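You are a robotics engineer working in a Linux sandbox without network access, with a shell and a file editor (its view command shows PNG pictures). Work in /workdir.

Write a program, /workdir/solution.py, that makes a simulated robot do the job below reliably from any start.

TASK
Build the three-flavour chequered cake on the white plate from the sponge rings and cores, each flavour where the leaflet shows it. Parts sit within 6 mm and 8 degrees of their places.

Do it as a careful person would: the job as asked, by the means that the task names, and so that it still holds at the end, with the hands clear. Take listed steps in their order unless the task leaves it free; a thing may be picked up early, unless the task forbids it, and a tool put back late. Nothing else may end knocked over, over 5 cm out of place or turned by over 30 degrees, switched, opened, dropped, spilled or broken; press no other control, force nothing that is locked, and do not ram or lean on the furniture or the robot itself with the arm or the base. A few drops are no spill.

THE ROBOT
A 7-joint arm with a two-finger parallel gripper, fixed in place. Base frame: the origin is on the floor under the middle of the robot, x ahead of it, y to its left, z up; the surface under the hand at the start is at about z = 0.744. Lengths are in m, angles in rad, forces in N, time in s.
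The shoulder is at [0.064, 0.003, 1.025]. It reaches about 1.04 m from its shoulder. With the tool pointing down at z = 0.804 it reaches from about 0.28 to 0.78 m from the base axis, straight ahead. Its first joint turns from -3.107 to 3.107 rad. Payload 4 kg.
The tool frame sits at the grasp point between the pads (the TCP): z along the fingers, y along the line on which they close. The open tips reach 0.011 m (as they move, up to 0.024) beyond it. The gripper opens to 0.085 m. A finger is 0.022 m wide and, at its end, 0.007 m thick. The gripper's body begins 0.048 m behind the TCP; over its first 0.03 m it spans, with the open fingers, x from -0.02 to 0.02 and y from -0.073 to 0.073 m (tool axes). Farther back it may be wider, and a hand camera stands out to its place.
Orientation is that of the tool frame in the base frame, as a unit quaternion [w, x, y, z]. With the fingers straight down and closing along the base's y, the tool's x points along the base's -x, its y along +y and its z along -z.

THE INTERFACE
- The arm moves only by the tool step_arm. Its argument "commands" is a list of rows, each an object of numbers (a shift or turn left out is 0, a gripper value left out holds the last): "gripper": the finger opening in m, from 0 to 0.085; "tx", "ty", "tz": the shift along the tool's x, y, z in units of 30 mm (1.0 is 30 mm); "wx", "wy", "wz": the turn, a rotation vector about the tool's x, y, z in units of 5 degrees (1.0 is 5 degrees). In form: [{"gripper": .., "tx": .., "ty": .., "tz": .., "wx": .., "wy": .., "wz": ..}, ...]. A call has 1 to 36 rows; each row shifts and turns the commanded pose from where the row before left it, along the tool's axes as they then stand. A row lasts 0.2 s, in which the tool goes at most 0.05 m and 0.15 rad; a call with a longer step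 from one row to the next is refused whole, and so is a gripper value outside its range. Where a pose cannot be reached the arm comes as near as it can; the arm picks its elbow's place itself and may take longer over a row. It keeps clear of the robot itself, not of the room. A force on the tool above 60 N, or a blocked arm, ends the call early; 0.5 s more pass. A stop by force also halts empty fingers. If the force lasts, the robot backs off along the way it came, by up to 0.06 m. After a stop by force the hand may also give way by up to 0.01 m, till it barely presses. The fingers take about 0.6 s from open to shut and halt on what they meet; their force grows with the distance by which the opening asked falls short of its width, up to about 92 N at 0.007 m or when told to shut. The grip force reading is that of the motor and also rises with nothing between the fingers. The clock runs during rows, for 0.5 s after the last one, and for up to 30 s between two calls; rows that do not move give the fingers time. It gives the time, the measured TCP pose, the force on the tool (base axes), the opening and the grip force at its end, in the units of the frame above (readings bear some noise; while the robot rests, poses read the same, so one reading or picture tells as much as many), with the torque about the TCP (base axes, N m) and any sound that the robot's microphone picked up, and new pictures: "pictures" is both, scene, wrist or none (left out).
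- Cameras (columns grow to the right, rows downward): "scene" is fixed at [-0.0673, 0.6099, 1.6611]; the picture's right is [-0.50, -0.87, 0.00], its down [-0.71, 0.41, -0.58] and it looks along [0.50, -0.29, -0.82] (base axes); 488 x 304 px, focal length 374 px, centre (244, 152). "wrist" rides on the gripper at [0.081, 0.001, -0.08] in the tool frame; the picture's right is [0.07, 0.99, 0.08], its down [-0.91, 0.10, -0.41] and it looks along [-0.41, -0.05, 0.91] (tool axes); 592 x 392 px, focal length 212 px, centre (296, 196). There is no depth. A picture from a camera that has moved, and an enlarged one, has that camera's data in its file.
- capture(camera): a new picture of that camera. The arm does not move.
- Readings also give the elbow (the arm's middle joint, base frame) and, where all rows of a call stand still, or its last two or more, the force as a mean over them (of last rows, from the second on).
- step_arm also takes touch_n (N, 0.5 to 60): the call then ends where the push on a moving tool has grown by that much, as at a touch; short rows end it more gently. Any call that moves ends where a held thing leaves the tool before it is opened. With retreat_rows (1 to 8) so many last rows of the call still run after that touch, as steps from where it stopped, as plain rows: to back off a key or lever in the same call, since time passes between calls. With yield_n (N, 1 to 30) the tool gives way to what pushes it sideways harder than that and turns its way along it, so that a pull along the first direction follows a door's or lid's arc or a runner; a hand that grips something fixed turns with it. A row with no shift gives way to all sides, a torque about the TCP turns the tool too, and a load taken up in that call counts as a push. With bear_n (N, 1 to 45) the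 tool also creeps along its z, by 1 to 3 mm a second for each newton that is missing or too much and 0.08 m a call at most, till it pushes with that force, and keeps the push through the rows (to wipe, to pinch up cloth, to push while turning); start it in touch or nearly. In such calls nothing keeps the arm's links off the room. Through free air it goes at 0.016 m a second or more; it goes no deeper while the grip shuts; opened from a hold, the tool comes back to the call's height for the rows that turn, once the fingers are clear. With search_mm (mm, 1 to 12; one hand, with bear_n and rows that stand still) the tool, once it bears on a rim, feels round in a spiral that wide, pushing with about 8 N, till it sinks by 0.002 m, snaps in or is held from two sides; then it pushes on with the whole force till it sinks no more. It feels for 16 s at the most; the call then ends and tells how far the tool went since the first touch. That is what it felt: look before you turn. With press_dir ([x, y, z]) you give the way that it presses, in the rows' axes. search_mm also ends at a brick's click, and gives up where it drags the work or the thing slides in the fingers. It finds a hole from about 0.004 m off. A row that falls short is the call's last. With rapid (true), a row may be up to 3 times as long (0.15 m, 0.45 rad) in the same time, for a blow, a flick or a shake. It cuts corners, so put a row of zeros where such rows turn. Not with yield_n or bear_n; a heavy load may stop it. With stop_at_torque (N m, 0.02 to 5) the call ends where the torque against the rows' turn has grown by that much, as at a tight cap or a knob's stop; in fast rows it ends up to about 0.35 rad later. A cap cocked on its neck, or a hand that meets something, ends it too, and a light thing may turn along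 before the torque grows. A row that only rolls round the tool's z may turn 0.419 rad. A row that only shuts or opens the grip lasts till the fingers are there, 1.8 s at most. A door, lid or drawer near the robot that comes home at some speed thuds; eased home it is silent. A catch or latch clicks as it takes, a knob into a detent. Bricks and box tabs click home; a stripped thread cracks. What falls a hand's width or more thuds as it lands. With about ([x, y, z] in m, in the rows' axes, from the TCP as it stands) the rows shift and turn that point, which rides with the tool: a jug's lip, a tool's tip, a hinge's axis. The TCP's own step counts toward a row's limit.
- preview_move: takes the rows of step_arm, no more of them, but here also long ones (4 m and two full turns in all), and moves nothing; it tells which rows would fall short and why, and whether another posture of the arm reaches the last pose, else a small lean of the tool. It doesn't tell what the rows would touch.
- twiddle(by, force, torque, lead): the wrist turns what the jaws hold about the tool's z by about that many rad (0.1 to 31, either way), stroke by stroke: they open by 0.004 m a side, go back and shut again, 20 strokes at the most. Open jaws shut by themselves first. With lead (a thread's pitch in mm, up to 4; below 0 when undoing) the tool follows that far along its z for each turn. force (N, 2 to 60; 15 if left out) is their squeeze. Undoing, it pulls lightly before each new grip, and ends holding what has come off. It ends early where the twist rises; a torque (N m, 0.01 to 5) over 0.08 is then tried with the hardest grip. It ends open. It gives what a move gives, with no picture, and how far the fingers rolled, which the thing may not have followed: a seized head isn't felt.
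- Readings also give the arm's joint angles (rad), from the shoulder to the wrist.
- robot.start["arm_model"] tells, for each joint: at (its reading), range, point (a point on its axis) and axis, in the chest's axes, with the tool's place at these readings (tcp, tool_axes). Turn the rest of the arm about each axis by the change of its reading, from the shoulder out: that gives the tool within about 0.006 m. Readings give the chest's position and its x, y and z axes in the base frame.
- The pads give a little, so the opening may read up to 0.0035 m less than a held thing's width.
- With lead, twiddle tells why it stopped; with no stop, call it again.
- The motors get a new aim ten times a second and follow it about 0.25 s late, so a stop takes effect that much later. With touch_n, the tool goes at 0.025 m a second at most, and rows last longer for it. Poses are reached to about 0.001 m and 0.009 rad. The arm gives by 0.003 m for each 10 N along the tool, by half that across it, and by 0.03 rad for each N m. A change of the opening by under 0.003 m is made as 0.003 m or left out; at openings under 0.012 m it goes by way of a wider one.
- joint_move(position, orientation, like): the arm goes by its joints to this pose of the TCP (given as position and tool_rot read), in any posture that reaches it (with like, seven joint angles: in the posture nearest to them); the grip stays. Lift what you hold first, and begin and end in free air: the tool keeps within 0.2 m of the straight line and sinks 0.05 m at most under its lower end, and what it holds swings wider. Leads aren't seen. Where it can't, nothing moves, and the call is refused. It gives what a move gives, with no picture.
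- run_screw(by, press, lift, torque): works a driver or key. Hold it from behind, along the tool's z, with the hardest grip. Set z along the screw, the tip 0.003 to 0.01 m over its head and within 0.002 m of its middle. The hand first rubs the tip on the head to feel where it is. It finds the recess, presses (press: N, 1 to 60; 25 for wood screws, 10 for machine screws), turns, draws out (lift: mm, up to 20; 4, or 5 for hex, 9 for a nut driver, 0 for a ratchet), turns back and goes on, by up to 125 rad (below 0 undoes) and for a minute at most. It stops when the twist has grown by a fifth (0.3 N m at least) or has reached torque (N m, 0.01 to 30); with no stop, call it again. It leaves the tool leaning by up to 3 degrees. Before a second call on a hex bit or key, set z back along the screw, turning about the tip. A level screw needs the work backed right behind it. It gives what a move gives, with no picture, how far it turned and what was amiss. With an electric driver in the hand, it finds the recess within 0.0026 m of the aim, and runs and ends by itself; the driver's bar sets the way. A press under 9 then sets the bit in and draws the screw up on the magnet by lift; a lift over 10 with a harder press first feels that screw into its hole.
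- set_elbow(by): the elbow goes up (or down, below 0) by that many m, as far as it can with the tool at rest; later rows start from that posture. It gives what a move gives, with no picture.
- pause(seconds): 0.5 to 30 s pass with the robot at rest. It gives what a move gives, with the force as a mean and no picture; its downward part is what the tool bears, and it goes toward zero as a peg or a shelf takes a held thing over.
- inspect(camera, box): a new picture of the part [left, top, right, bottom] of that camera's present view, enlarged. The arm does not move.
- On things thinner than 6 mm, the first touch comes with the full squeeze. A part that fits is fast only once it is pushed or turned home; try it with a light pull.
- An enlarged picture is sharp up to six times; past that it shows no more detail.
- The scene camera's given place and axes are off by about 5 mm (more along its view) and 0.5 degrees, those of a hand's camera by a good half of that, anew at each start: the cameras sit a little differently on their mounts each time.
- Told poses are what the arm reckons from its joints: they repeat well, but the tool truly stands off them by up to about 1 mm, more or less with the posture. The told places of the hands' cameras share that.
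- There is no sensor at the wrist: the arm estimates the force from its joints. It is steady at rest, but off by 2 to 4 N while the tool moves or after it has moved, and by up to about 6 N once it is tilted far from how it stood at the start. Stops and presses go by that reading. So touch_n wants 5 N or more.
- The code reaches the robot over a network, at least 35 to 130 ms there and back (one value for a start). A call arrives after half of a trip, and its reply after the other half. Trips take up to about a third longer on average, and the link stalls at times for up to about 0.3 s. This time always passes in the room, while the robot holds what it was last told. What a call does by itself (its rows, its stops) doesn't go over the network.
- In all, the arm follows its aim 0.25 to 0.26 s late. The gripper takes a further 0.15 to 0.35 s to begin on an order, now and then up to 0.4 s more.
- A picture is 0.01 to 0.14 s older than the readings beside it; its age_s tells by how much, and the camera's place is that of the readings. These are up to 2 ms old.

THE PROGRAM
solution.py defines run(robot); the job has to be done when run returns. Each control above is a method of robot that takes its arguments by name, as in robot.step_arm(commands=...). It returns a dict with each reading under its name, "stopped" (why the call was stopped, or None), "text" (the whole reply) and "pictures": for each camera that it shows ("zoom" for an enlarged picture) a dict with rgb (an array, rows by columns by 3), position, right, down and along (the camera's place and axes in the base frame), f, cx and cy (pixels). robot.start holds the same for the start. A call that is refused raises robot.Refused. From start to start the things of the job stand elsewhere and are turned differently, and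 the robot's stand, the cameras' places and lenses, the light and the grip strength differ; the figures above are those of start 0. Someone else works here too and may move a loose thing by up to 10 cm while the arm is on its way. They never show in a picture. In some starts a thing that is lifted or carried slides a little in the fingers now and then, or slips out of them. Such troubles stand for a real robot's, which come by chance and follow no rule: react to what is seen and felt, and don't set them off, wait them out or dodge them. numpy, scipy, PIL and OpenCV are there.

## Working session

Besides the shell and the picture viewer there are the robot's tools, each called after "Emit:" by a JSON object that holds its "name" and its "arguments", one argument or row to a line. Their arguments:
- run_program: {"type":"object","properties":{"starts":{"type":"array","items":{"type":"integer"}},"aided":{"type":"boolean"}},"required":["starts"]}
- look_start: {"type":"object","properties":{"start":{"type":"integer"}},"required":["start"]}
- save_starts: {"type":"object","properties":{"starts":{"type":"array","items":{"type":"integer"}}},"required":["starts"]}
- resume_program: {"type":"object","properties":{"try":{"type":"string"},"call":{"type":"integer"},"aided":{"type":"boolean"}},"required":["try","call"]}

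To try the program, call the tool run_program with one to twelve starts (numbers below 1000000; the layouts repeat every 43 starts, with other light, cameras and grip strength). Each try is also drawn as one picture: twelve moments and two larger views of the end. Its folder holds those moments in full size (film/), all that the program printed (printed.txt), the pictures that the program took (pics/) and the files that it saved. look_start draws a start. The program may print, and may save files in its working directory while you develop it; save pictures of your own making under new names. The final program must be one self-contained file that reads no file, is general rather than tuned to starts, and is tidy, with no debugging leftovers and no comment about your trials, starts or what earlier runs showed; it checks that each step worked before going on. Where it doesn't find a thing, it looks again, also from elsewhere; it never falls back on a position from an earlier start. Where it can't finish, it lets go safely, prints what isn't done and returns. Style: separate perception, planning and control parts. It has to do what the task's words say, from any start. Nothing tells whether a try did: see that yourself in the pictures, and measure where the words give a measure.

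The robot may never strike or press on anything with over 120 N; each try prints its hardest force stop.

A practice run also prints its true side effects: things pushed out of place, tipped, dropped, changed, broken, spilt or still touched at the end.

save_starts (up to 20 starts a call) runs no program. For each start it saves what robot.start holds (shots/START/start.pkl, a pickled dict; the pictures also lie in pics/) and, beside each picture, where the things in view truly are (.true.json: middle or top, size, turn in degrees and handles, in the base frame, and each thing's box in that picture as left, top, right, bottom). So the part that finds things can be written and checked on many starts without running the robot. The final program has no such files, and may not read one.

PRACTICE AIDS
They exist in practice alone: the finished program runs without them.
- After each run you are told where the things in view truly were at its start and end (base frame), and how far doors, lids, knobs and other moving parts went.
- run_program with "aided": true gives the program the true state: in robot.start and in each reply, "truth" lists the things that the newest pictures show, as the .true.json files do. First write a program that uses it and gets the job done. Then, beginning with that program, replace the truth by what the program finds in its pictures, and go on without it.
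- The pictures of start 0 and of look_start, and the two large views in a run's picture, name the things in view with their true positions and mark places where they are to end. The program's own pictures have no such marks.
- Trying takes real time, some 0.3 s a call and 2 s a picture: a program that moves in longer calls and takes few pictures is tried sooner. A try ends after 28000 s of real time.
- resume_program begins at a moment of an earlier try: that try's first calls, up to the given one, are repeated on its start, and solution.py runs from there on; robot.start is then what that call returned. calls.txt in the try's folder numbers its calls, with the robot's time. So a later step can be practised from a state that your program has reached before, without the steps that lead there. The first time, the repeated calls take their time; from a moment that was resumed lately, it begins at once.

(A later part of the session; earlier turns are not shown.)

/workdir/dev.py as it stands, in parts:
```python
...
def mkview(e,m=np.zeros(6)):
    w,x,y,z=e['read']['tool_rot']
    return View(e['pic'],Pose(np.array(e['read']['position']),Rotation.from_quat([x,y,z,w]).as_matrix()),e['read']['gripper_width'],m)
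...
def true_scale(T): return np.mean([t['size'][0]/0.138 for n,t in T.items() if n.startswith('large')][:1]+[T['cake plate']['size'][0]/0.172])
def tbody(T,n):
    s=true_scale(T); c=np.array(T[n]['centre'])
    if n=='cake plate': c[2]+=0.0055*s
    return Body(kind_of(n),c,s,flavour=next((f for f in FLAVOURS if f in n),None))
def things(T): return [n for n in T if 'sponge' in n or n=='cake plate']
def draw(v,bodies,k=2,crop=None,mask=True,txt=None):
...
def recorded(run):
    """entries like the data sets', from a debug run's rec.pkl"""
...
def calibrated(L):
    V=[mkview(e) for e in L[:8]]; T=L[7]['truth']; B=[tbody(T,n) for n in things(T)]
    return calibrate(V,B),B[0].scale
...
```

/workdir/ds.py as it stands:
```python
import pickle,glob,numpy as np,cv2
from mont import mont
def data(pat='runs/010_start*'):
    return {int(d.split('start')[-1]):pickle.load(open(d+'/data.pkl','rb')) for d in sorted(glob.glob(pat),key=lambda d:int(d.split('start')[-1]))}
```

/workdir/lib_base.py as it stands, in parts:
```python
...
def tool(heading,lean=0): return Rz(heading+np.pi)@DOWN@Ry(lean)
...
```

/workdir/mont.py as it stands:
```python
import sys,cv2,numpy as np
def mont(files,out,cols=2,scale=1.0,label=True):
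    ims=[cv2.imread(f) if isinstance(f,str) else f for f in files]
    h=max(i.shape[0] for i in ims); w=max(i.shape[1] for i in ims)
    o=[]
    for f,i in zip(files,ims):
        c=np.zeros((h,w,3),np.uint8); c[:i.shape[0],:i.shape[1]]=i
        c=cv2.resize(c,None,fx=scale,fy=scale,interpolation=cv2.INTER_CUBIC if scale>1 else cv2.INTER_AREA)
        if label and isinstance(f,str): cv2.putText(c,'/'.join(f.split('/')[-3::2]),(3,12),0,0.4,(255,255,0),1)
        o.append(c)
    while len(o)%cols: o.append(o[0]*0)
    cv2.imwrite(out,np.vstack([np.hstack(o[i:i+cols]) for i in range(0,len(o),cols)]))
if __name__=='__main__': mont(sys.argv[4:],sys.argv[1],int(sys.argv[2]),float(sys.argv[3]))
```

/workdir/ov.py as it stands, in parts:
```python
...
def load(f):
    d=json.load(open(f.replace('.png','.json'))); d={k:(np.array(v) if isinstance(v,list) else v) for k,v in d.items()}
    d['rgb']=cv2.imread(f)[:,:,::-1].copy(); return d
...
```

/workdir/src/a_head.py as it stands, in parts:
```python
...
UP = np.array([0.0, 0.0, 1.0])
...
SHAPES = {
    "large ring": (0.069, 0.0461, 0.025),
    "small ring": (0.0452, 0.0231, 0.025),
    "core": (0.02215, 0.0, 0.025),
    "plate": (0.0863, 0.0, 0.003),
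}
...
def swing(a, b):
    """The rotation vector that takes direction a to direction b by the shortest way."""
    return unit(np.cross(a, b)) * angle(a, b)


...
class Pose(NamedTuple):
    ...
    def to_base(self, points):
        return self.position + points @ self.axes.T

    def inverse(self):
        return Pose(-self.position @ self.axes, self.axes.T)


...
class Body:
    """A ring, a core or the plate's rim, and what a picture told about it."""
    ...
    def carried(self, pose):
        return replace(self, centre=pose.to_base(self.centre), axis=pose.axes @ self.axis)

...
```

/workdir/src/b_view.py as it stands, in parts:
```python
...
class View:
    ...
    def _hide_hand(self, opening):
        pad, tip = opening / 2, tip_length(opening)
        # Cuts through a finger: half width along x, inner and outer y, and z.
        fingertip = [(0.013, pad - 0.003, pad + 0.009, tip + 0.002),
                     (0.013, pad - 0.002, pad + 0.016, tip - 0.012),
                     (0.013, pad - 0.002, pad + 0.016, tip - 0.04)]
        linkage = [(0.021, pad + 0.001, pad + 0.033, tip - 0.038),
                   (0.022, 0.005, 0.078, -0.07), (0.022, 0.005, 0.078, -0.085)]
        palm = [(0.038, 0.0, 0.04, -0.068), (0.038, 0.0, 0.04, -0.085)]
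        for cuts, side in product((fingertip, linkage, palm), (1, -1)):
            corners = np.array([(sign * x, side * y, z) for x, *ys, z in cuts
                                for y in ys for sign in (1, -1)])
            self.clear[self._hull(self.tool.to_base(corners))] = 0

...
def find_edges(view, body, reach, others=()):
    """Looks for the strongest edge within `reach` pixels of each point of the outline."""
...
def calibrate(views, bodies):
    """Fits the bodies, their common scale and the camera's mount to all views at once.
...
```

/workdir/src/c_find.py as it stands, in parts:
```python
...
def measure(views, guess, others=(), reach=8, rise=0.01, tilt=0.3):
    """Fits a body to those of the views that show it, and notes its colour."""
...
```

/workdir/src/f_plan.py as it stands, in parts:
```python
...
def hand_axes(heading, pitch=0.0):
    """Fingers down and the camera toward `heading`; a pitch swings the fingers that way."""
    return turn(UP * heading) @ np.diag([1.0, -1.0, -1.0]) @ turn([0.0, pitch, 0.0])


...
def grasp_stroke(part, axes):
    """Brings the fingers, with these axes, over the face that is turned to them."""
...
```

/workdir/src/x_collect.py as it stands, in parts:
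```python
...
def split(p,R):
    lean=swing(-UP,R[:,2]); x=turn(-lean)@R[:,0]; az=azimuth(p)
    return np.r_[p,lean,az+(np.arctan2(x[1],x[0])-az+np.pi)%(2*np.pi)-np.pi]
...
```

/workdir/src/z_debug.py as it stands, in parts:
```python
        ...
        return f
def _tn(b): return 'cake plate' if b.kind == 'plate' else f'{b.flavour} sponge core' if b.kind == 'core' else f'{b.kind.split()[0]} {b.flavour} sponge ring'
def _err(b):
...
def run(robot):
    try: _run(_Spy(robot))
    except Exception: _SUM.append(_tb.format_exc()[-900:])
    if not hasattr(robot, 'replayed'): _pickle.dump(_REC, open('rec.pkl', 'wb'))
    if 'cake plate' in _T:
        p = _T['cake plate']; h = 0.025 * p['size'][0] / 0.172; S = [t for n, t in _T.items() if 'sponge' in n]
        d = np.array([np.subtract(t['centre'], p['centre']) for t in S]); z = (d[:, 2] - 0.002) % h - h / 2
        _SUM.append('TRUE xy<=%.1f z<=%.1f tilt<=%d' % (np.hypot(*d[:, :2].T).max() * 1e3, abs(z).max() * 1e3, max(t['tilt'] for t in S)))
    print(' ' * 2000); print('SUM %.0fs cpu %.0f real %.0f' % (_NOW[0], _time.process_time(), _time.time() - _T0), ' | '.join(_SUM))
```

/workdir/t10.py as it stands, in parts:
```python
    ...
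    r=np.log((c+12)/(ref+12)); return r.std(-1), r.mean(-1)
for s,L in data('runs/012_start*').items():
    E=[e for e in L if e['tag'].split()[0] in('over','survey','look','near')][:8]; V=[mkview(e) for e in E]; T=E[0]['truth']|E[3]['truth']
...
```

```bash
cd /workdir && export OMP_NUM_THREADS=1 OPENBLAS_NUM_THREADS=1 && for s in 1 27 14 11; do echo == $s; grep '< survey' runs/015_start$s/printed.txt; grep -B3 '^< check_hold.*core' runs/015_start$s/printed.txt | grep 'pic\|check_hold [0-9]\|step_arm' | sed 's/.* w \([0-9.]* [0-9.]*\) F.*/w \1/; s/< check_hold//; s/sponge core//' | paste - - - ; done; cat > t12.py <<'EOF'
from dev import *
IM=[]
L=recorded('runs/015_start27'); m,sc=calibrated(L); D={e['tag']:e for e in L}; print(true_scale(L[5]['truth']),sc)
for k in (71,73,75,77,79,81):
    if k in D:
        e=D[k]; v=mkview(e,m); tb=tbody(e['truth'],'lemon sponge core'); IM.append(draw(v,[],2.5,crop=(tb.centre,80),txt=str(k)))
for k in (162,168,170):
    e=D[k]; v=mkview(e,m); tb=tbody(e['truth'],'cocoa sponge core'); IM.append(draw(v,[tb],2.5,crop=(tb.centre,80),txt=str(k)))
L=recorded('runs/015_start14'); m,sc=calibrated(L); D={e['tag']:e for e in L}; print(true_scale(L[5]['truth']),sc, list(D))
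for k in (186,201,203):
    if k in D: e=D[k]; v=mkview(e,m); tb=tbody(e['truth'],'small lemon sponge ring'); IM.append(draw(v,[tb],2.5,crop=(tb.centre,80),txt=str(k)))
mont(IM,'v/a.png',4)
EOF
python3 t12.py
```

```text
== 1
< survey 8.2s scale 1.0669
w 0.0455 0.5	   pic 93	 0.0s lemon  err [-0.6 -0.2 -0.3] sup 0.76 tilt 0/0 in hand [-1.2 -0.3 27. ]
w 0.0455 0.7	   pic 95	 0.0s lemon  err [ 0.2 -0.3 -0.5] sup 0.91 tilt 0/0 in hand [-1.1  0.1 26.9]
w 0.0455 1.1	   pic 156	 0.0s cocoa  err [-1.4 -0.4 -1.7] sup 0.88 tilt 0/0 in hand [-1.6 -0.1 28.4]
w 0.0455 1.6	   pic 158	 0.0s cocoa  err [-1.6 -0.  -1.4] sup 0.88 tilt 0/0 in hand [-1.4 -0.  28.2]
w 0.0455 0.9	   pic 219	 0.0s cherry  err [-0.8 -0.1 -0.9] sup 0.89 tilt 1/1 in hand [-0.8 -0.1 27.5]
w 0.0455 0.7	   pic 221	 0.0s cherry  err [-0.1  0.1 -0.1] sup 0.89 tilt 0/0 in hand [-0.5  0.2 26.9]
== 27
< survey 23.6s scale 0.9216
w 0.0376 1.2	   pic 75	 0.0s lemon  err [-1.   0.1 -8.6] sup 0.88 tilt 33/39 in hand [-10.   -0.1  27.1]
w 0.0376 1.3	   pic 77	 0.0s lemon  err [  5.5  -0.6 -11.4] sup 0.88 tilt 0/10 in hand [-11.7  -1.   31.5]
w 0.0376 1.6	   pic 79	 0.1s lemon  err [ 6.7  2.8 -2.4] sup 0.85 tilt 31/9 in hand [-3.2 -2.6 26.1]
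w 0.0376 1.3	   pic 81	 0.0s lemon  err [ 2.7 -0.6 -8. ] sup 0.88 tilt 15/40 in hand [-8.1 -1.7 27.5]
w 0.0376 1.3	   pic 97	 0.0s lemon  err [-1.3 -0.8 -3. ] sup 0.78 tilt 0/0 in hand [-2.3  0.4 28.3]
w 0.0376 1.9	   pic 99	 0.0s lemon  err [-1.4  0.4 -1.6] sup 0.86 tilt 0/0 in hand [-1.7 -0.4 27.5]
w 0.038 1.5	   pic 160	 0.0s cocoa  err [-1.7  0.1 -2.9] sup 0.82 tilt 0/0 in hand [-1.8 -0.3 28.3]
w 0.038 1.1	   pic 162	 0.0s cocoa  err [-1.8  0.2 -3.6] sup 0.85 tilt 0/0 in hand [-1.6  0.  29.1]
w 0.0391 0.0	   pic 231	 0.0s cherry  err [-0.4  0.  -2.3] sup 0.85 tilt 0/0 in hand [-1.3  0.4 27.7]
w 0.0391 1.0	   pic 233	 0.0s cherry  err [-0.5 -0.1 -1.5] sup 0.93 tilt 0/0 in hand [-1.1  0.4 28.3]
== 14
< survey 27.4s scale 1.0124
w 0.0435 0.6	   pic 88	 0.0s cocoa  err [ 0.3  1.8 -3.3] sup 0.97 tilt 0/0 in hand [-2.  -0.3 27.8]
w 0.0435 0.6	   pic 90	 0.0s cocoa  err [-1.9  0.1 -2.8] sup 0.87 tilt 0/0 in hand [-1.9 -0.4 27.6]
w 0.0432 0.9	   pic 151	 0.0s lemon  err [-0.3 -0.2 -0.6] sup 0.85 tilt 0/1 in hand [-0.3  0.  26.3]
w 0.0432 0.5	   pic 153	 0.0s lemon  err [-0.5  0.2 -0.5] sup 0.91 tilt 0/0 in hand [ 0.1 -0.1 25.7]
w 0.0435 0.6	   pic 231	 0.0s cherry  err [-0.7  0.1 -0.7] sup 0.92 tilt 0/0 in hand [-1.2  0.2 26.7]
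w 0.0435 0.5	   pic 233	 0.0s cherry  err [-0.1  0.  -1.1] sup 0.93 tilt 0/0 in hand [-0.8 -0.1 26.7]
== 11
< survey 7.9s scale 1.0227
w 0.0444 0.8	   pic 75	 0.0s cocoa  err [-0.9 -0.8 -1.1] sup 0.94 tilt 0/0 in hand [-1.5  0.2 26.8]
w 0.0444 0.2	   pic 77	 0.0s cocoa  err [-0.9 -0.7 -1.1] sup 0.96 tilt 0/0 in hand [-1.2 -0.1 27.2]
w 0.0437 1.1	   pic 156	 0.0s cherry  err [-0.8 -0.4 -0.7] sup 0.90 tilt 0/0 in hand [-1.5  0.1 27.6]
w 0.0437 0.8	   pic 158	 0.0s cherry  err [-0.7 -0.6 -1.1] sup 0.93 tilt 0/0 in hand [-1.4  0.3 27.4]
w 0.0444 0.8	   pic 220	 0.0s lemon  err [-0.8 -0.5 -0.1] sup 0.83 tilt 0/0 in hand [-3.1 -0.1 25.5]
w 0.0444 0.8	   pic 222	 0.1s lemon  err [ 0.1 -0.2 -0.2] sup 0.94 tilt 0/0 in hand [-2.7  0.3 25.7]Traceback (most recent call last):
  File "/workdir/t12.py", line 3, in <module>
    L=recorded('runs/015_start27'); m,sc=calibrated(L); D={e['tag']:e for e in L}; print(true_scale(L[5]['truth']),sc)
  File "/workdir/dev.py", line 32, in recorded
    for i,(n,kw,r) in enumerate(pickle.load(open(run+'/rec.pkl','rb'))):
                                            ~~~~^^^^^^^^^^^^^^^^^^^^^
FileNotFoundError: [Errno 2] No such file or directory: 'runs/015_start27/rec.pkl'
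```

View /workdir/v/a.png

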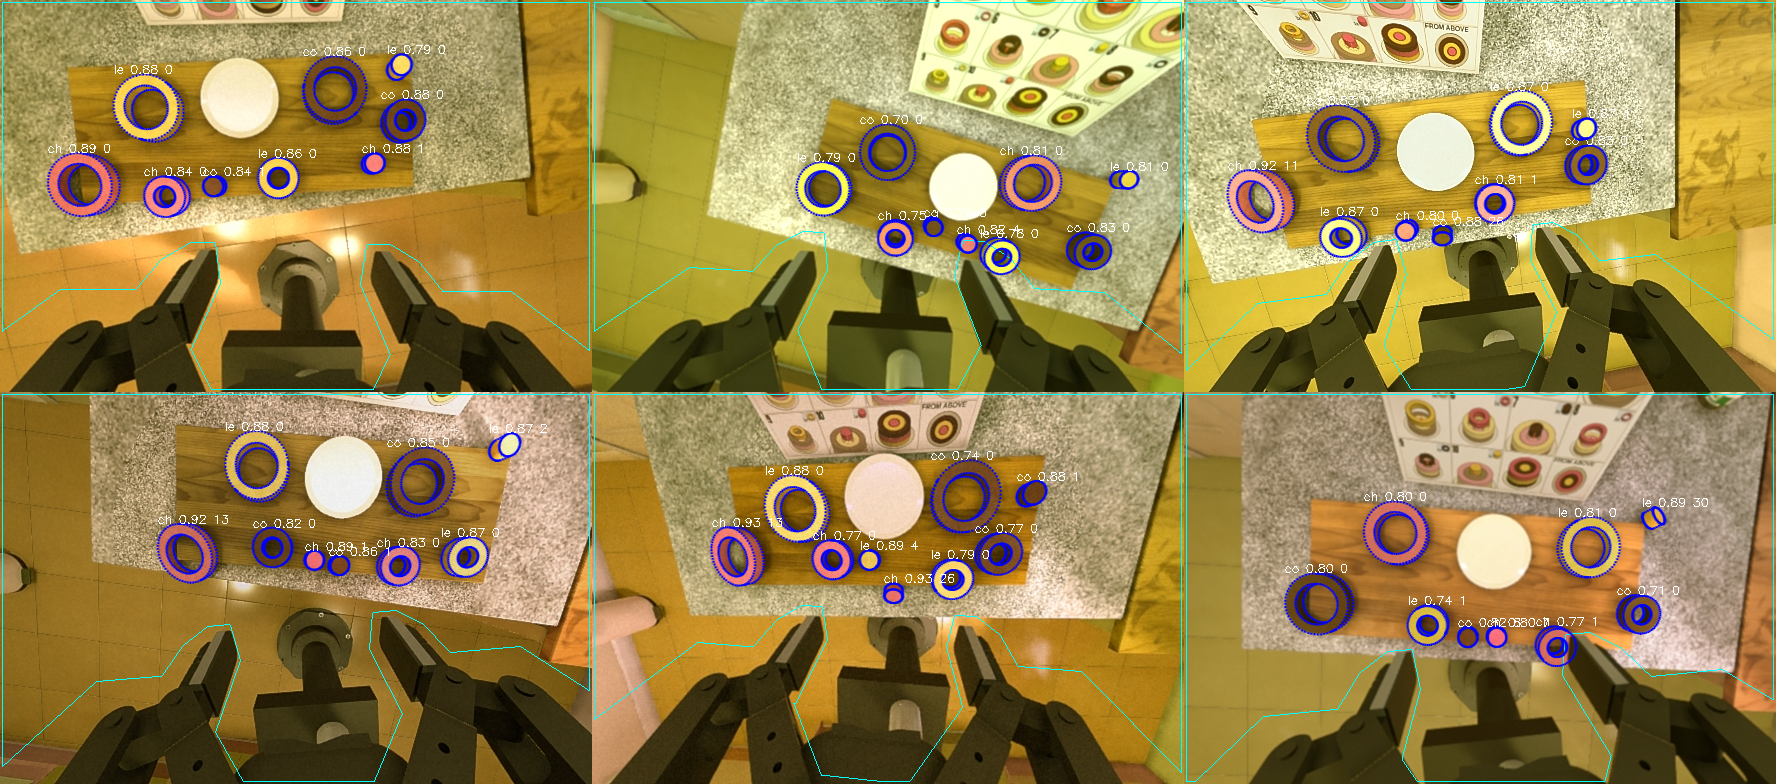

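```bash
cd /workdir && export OMP_NUM_THREADS=1 OPENBLAS_NUM_THREADS=1 && sed -i "s/    if not hasattr(robot, 'replayed'): _pickle/    _pickle/" src/z_debug.py && cat > conv15.py <<'EOF'
from dev import *
import json,re
def cam(j): return np.array(j['position']),np.array([j['right'],j['down'],j['along']]).T
for s in (1,27,14,11):
    d=f'runs/015_start{s}'; st=pickle.load(open(f'shots/{s}/start.pkl','rb')); T=data(f'runs/010_start{s}')[s][2]['truth']
    p0,C0=cam(st['pictures']['wrist']); R0=Rotation.from_quat(np.roll(st['tool_rot'],-1)).as_matrix()
    W=[]
    for l in open(d+'/printed.txt'):
        if ' w ' in l: w=float(l.split(' w ')[1].split()[0])
        if l.startswith('   pic'): W.append((int(l.split()[1]),w))
    F=sorted(glob.glob(d+'/pics/*wrist.png'))[1:]; print(len(F),len(W)); R=[]
    for f,(k,w) in zip(F,W):
        j=json.load(open(f[:-3]+'json')); p,C=cam(j); M=C@C0.T
        while len(R)<k: R.append(('step_arm',{},dict(position=p+M@(st['position']-p0),tool_rot=np.roll(Rotation.from_matrix(M@R0).as_quat(),1),gripper_width=w)))
        R.append(('capture',{},dict(truth=list(T.values()),pictures=dict(wrist=dict(j,rgb=np.fromfile(f,'u1'))))))
    pickle.dump(R,open(d+'/rec.pkl','wb'))
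EOF
python3 conv15.py; cat > t12.py <<'EOF'
from dev import *
IM=[]
L=recorded('runs/015_start27'); m,sc=calibrated(L); D={e['tag']:e for e in L}; print(true_scale(L[5]['truth']),sc)
for k in (75,77,79,81,97,160,162):
    v=mkview(D[k],m); b=measure([v],Body('core',np.array([0,0,.0255]),sc,-UP).carried(v.tool)); IM.append(draw(v,[b] if k>90 else [],2.5,crop=(v.tool.to_base(UP*0.025),80),txt=str(k)))
for k in (168,170):
    v=mkview(D[k],m); IM.append(draw(v,[],5,crop=(np.array([.661,.054,.81]),40),txt=str(k)))
L=recorded('runs/015_start14'); m,sc=calibrated(L); D={e['tag']:e for e in L}; print(true_scale(L[5]['truth']),sc, list(D))
for k,c in ((185,[0.504, -0.165, 0.776]),(201,[0.683, 0.131, 0.835]),(203,[0.683, 0.131, 0.835])):
    if k in D: v=mkview(D[k],m); b=measure([v],Body('small ring',np.array(c),sc)); print(b.colour); IM.append(draw(v,[],2.5,crop=(b.centre,80),txt=str(k)))
mont(IM,'v/a.png',4)
EOF
python3 t12.py
```

```text
80 80
81 81
83 83
80 80
0.9223542298618133 0.9215935653991807
1.0130603302999663 1.012273853849303 [3, 5, 7, 9, 11, 13, 16, 18, 20, 24, 26, 28, 33, 35, 41, 43, 45, 47, 49, 54, 56, 62, 64, 66, 68, 70, 76, 79, 81, 83, 88, 90, 96, 98, 100, 102, 104, 109, 111, 117, 119, 121, 123, 125, 130, 132, 138, 140, 142, 144, 146, 151, 153, 159, 161, 163, 165, 167, 172, 174, 180, 182, 184, 186, 188, 193, 195, 201, 203, 206, 208, 210, 212, 214, 217, 219, 221, 223, 225, 231, 233, 239, 241]
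[254.6001  252.72754  68.12744]
[254.66895 250.63672  68.81641]
```

View /workdir/v/a.png

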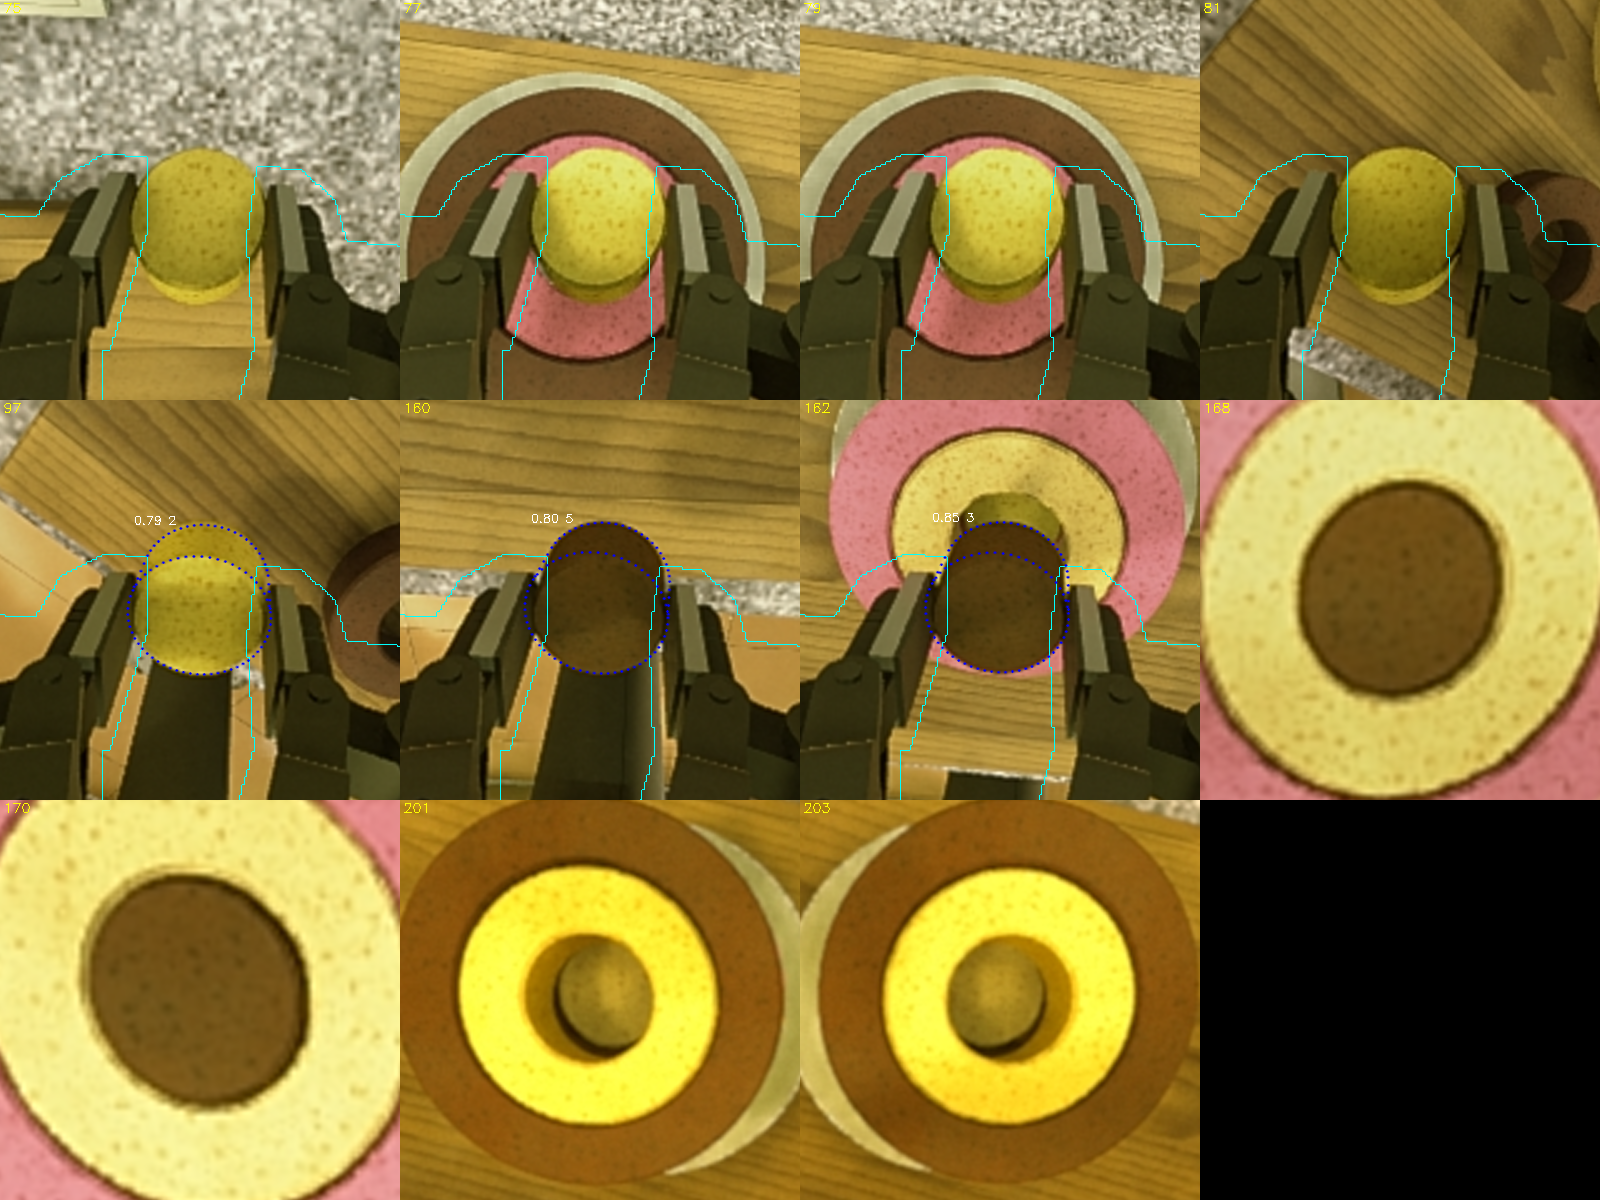

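```bash
cd /workdir && export OMP_NUM_THREADS=1 OPENBLAS_NUM_THREADS=1 && python3 - <<'EOF'
s=open('src/b_view.py').read()
s=s.replace("""        fingertip = [(0.013, pad - 0.003, pad + 0.009, tip + 0.002),
                     (0.013, pad - 0.002, pad + 0.016, tip - 0.012),
                     (0.013, pad - 0.002, pad + 0.016, tip - 0.04)]
""","""        fingertip = [(0.013, pad + 0.003, pad + 0.009, tip + 0.002),
                     (0.013, pad + 0.003, pad + 0.016, tip - 0.012),
                     (0.013, pad, pad + 0.016, tip - 0.04)]
""")
open('src/b_view.py','w').write(s)
EOF
cat > t13.py <<'EOF'
from dev import *
import dev
C=[]
for s,L in data('runs/012_start*').items():
    E=[e for e in L if e['tag'].split()[0] in('over','survey','look','near')][:8]; V=[mkview(e) for e in E]; T=E[0]['truth']|E[3]['truth']
    B=[tbody(T,n) for n in things(T)]; m=calibrate(V,B); sc=B[0].scale
    for e in L:
        tag,_,n=e['tag'].partition(' ')
        if tag in('lift','above') and 'core' in n and e['truth'][n]['tilt']<2: C.append((mkview(e,m),replace(tbody(e['truth'],n),scale=sc)))
for s,K in ((1,(93,95,156,158,219,221)),(27,(97,99,160,162,231,233)),(14,(88,90,151,153,231,233))):
    L=recorded(f'runs/015_start{s}'); m,sc=calibrated(L); D={e['tag']:e for e in L}
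    for k in K:
        v=mkview(D[k],m); b=Body('core',np.zeros(3),sc); C.append((v,b.carried(grasp_stroke(b,hand_axes(0)).end.inverse()).carried(v.tool)))
    if s==27: P=[(v,b.carried(grasp_stroke(b,hand_axes(0,np.radians(55))).end.inverse()).carried(v.tool)) for v in [mkview(D[k],m) for k in (75,77,79,81)]]
def stats(C,**k):
    R=[]
    for v,tb in C:
        b=measure([v],tb,**k); R.append(np.r_[(b.centre-tb.centre)@v.tool.axes*1e3,np.degrees(swing(tb.axis,b.axis)@v.tool.axes)[:2],b.support,find_edges(v,tb,3).support])
    return np.array(R)
for r,ch in ((0.02215,0.0013),(0.0219,0.0013),(0.02215,0.002),(0.02215,0.0008)):
    SHAPES['core']=(r,0,0.025); dev.CHAMFER=ch
    for k in ({},dict(tilt=0.001)):
        R=stats(C,**k); print(r,ch,k,'mean',R.mean(0).round(2),'sd',R.std(0).round(2))
    if ch==0.0013: print(stats(P).round(2))
EOF
python3 t13.py
```

```text
0.02215 0.0013 {} mean [-1.43  0.32  1.91 -0.05 -1.57  0.77  0.54] sd [0.9  0.63 1.53 2.35 1.57 0.06 0.13]
0.02215 0.0013 {'tilt': 0.001} mean [-1.37  0.32  1.77  0.   -0.01  0.73  0.54] sd [0.91 0.56 1.6  0.   0.   0.09 0.13]
[[-3.71  0.1   8.36 -0.82  9.65  0.73  0.42]
 [-3.26 -0.39  6.25 -1.92 -4.29  0.63  0.37]
 [-2.08  0.89  4.38  3.73 -2.31  0.72  0.41]
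 [-2.17  0.07  4.08  0.53 -1.63  0.62  0.37]]
0.0219 0.0013 {} mean [-0.67  0.34  0.96  0.16 -1.74  0.78  0.57] sd [0.89 0.58 1.49 1.96 1.77 0.06 0.14]
0.0219 0.0013 {'tilt': 0.001} mean [-0.61  0.33  0.79  0.   -0.01  0.74  0.57] sd [0.9  0.54 1.54 0.   0.   0.09 0.14]
[[-2.69 -0.05  6.96 -0.37  8.94  0.72  0.43]
 [-2.46 -0.4   5.21 -1.57 -4.46  0.63  0.36]
 [-2.33 -0.42  4.88 -1.72 -4.53  0.66  0.38]
 [-1.28  0.14  2.92  0.53 -1.54  0.63  0.37]]
0.02215 0.002 {} mean [-0.64  0.35  0.52  0.1  -1.37  0.73  0.54] sd [0.93 0.61 1.54 2.63 2.03 0.06 0.13]
0.02215 0.002 {'tilt': 0.001} mean [-0.63  0.33  0.39  0.   -0.    0.7   0.54] sd [0.94 0.57 1.68 0.   0.   0.08 0.13]
0.02215 0.0008 {} mean [-1.99  0.34  2.9   0.29 -1.83  0.8   0.51] sd [0.9  0.61 1.52 2.17 1.29 0.06 0.12]
0.02215 0.0008 {'tilt': 0.001} mean [-1.97  0.32  2.78  0.   -0.01  0.74  0.51] sd [0.89 0.54 1.55 0.   0.   0.08 0.12]
```

```bash
cd /workdir && export OMP_NUM_THREADS=1 OPENBLAS_NUM_THREADS=1 && sed -i '/^for r,ch in/,$d' t13.py && cat > t14.py <<'EOF'
exec(open('t13.py').read())
S=P[:2]+[C[i] for i in (0,3,7,9,13,17,26,30,32,36)]
mont([draw(v,[b],4,crop=(b.centre,50),mask=False) for v,b in S],'v/a.png',4)
EOF
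python3 t14.py
```

```text
(no output)
```

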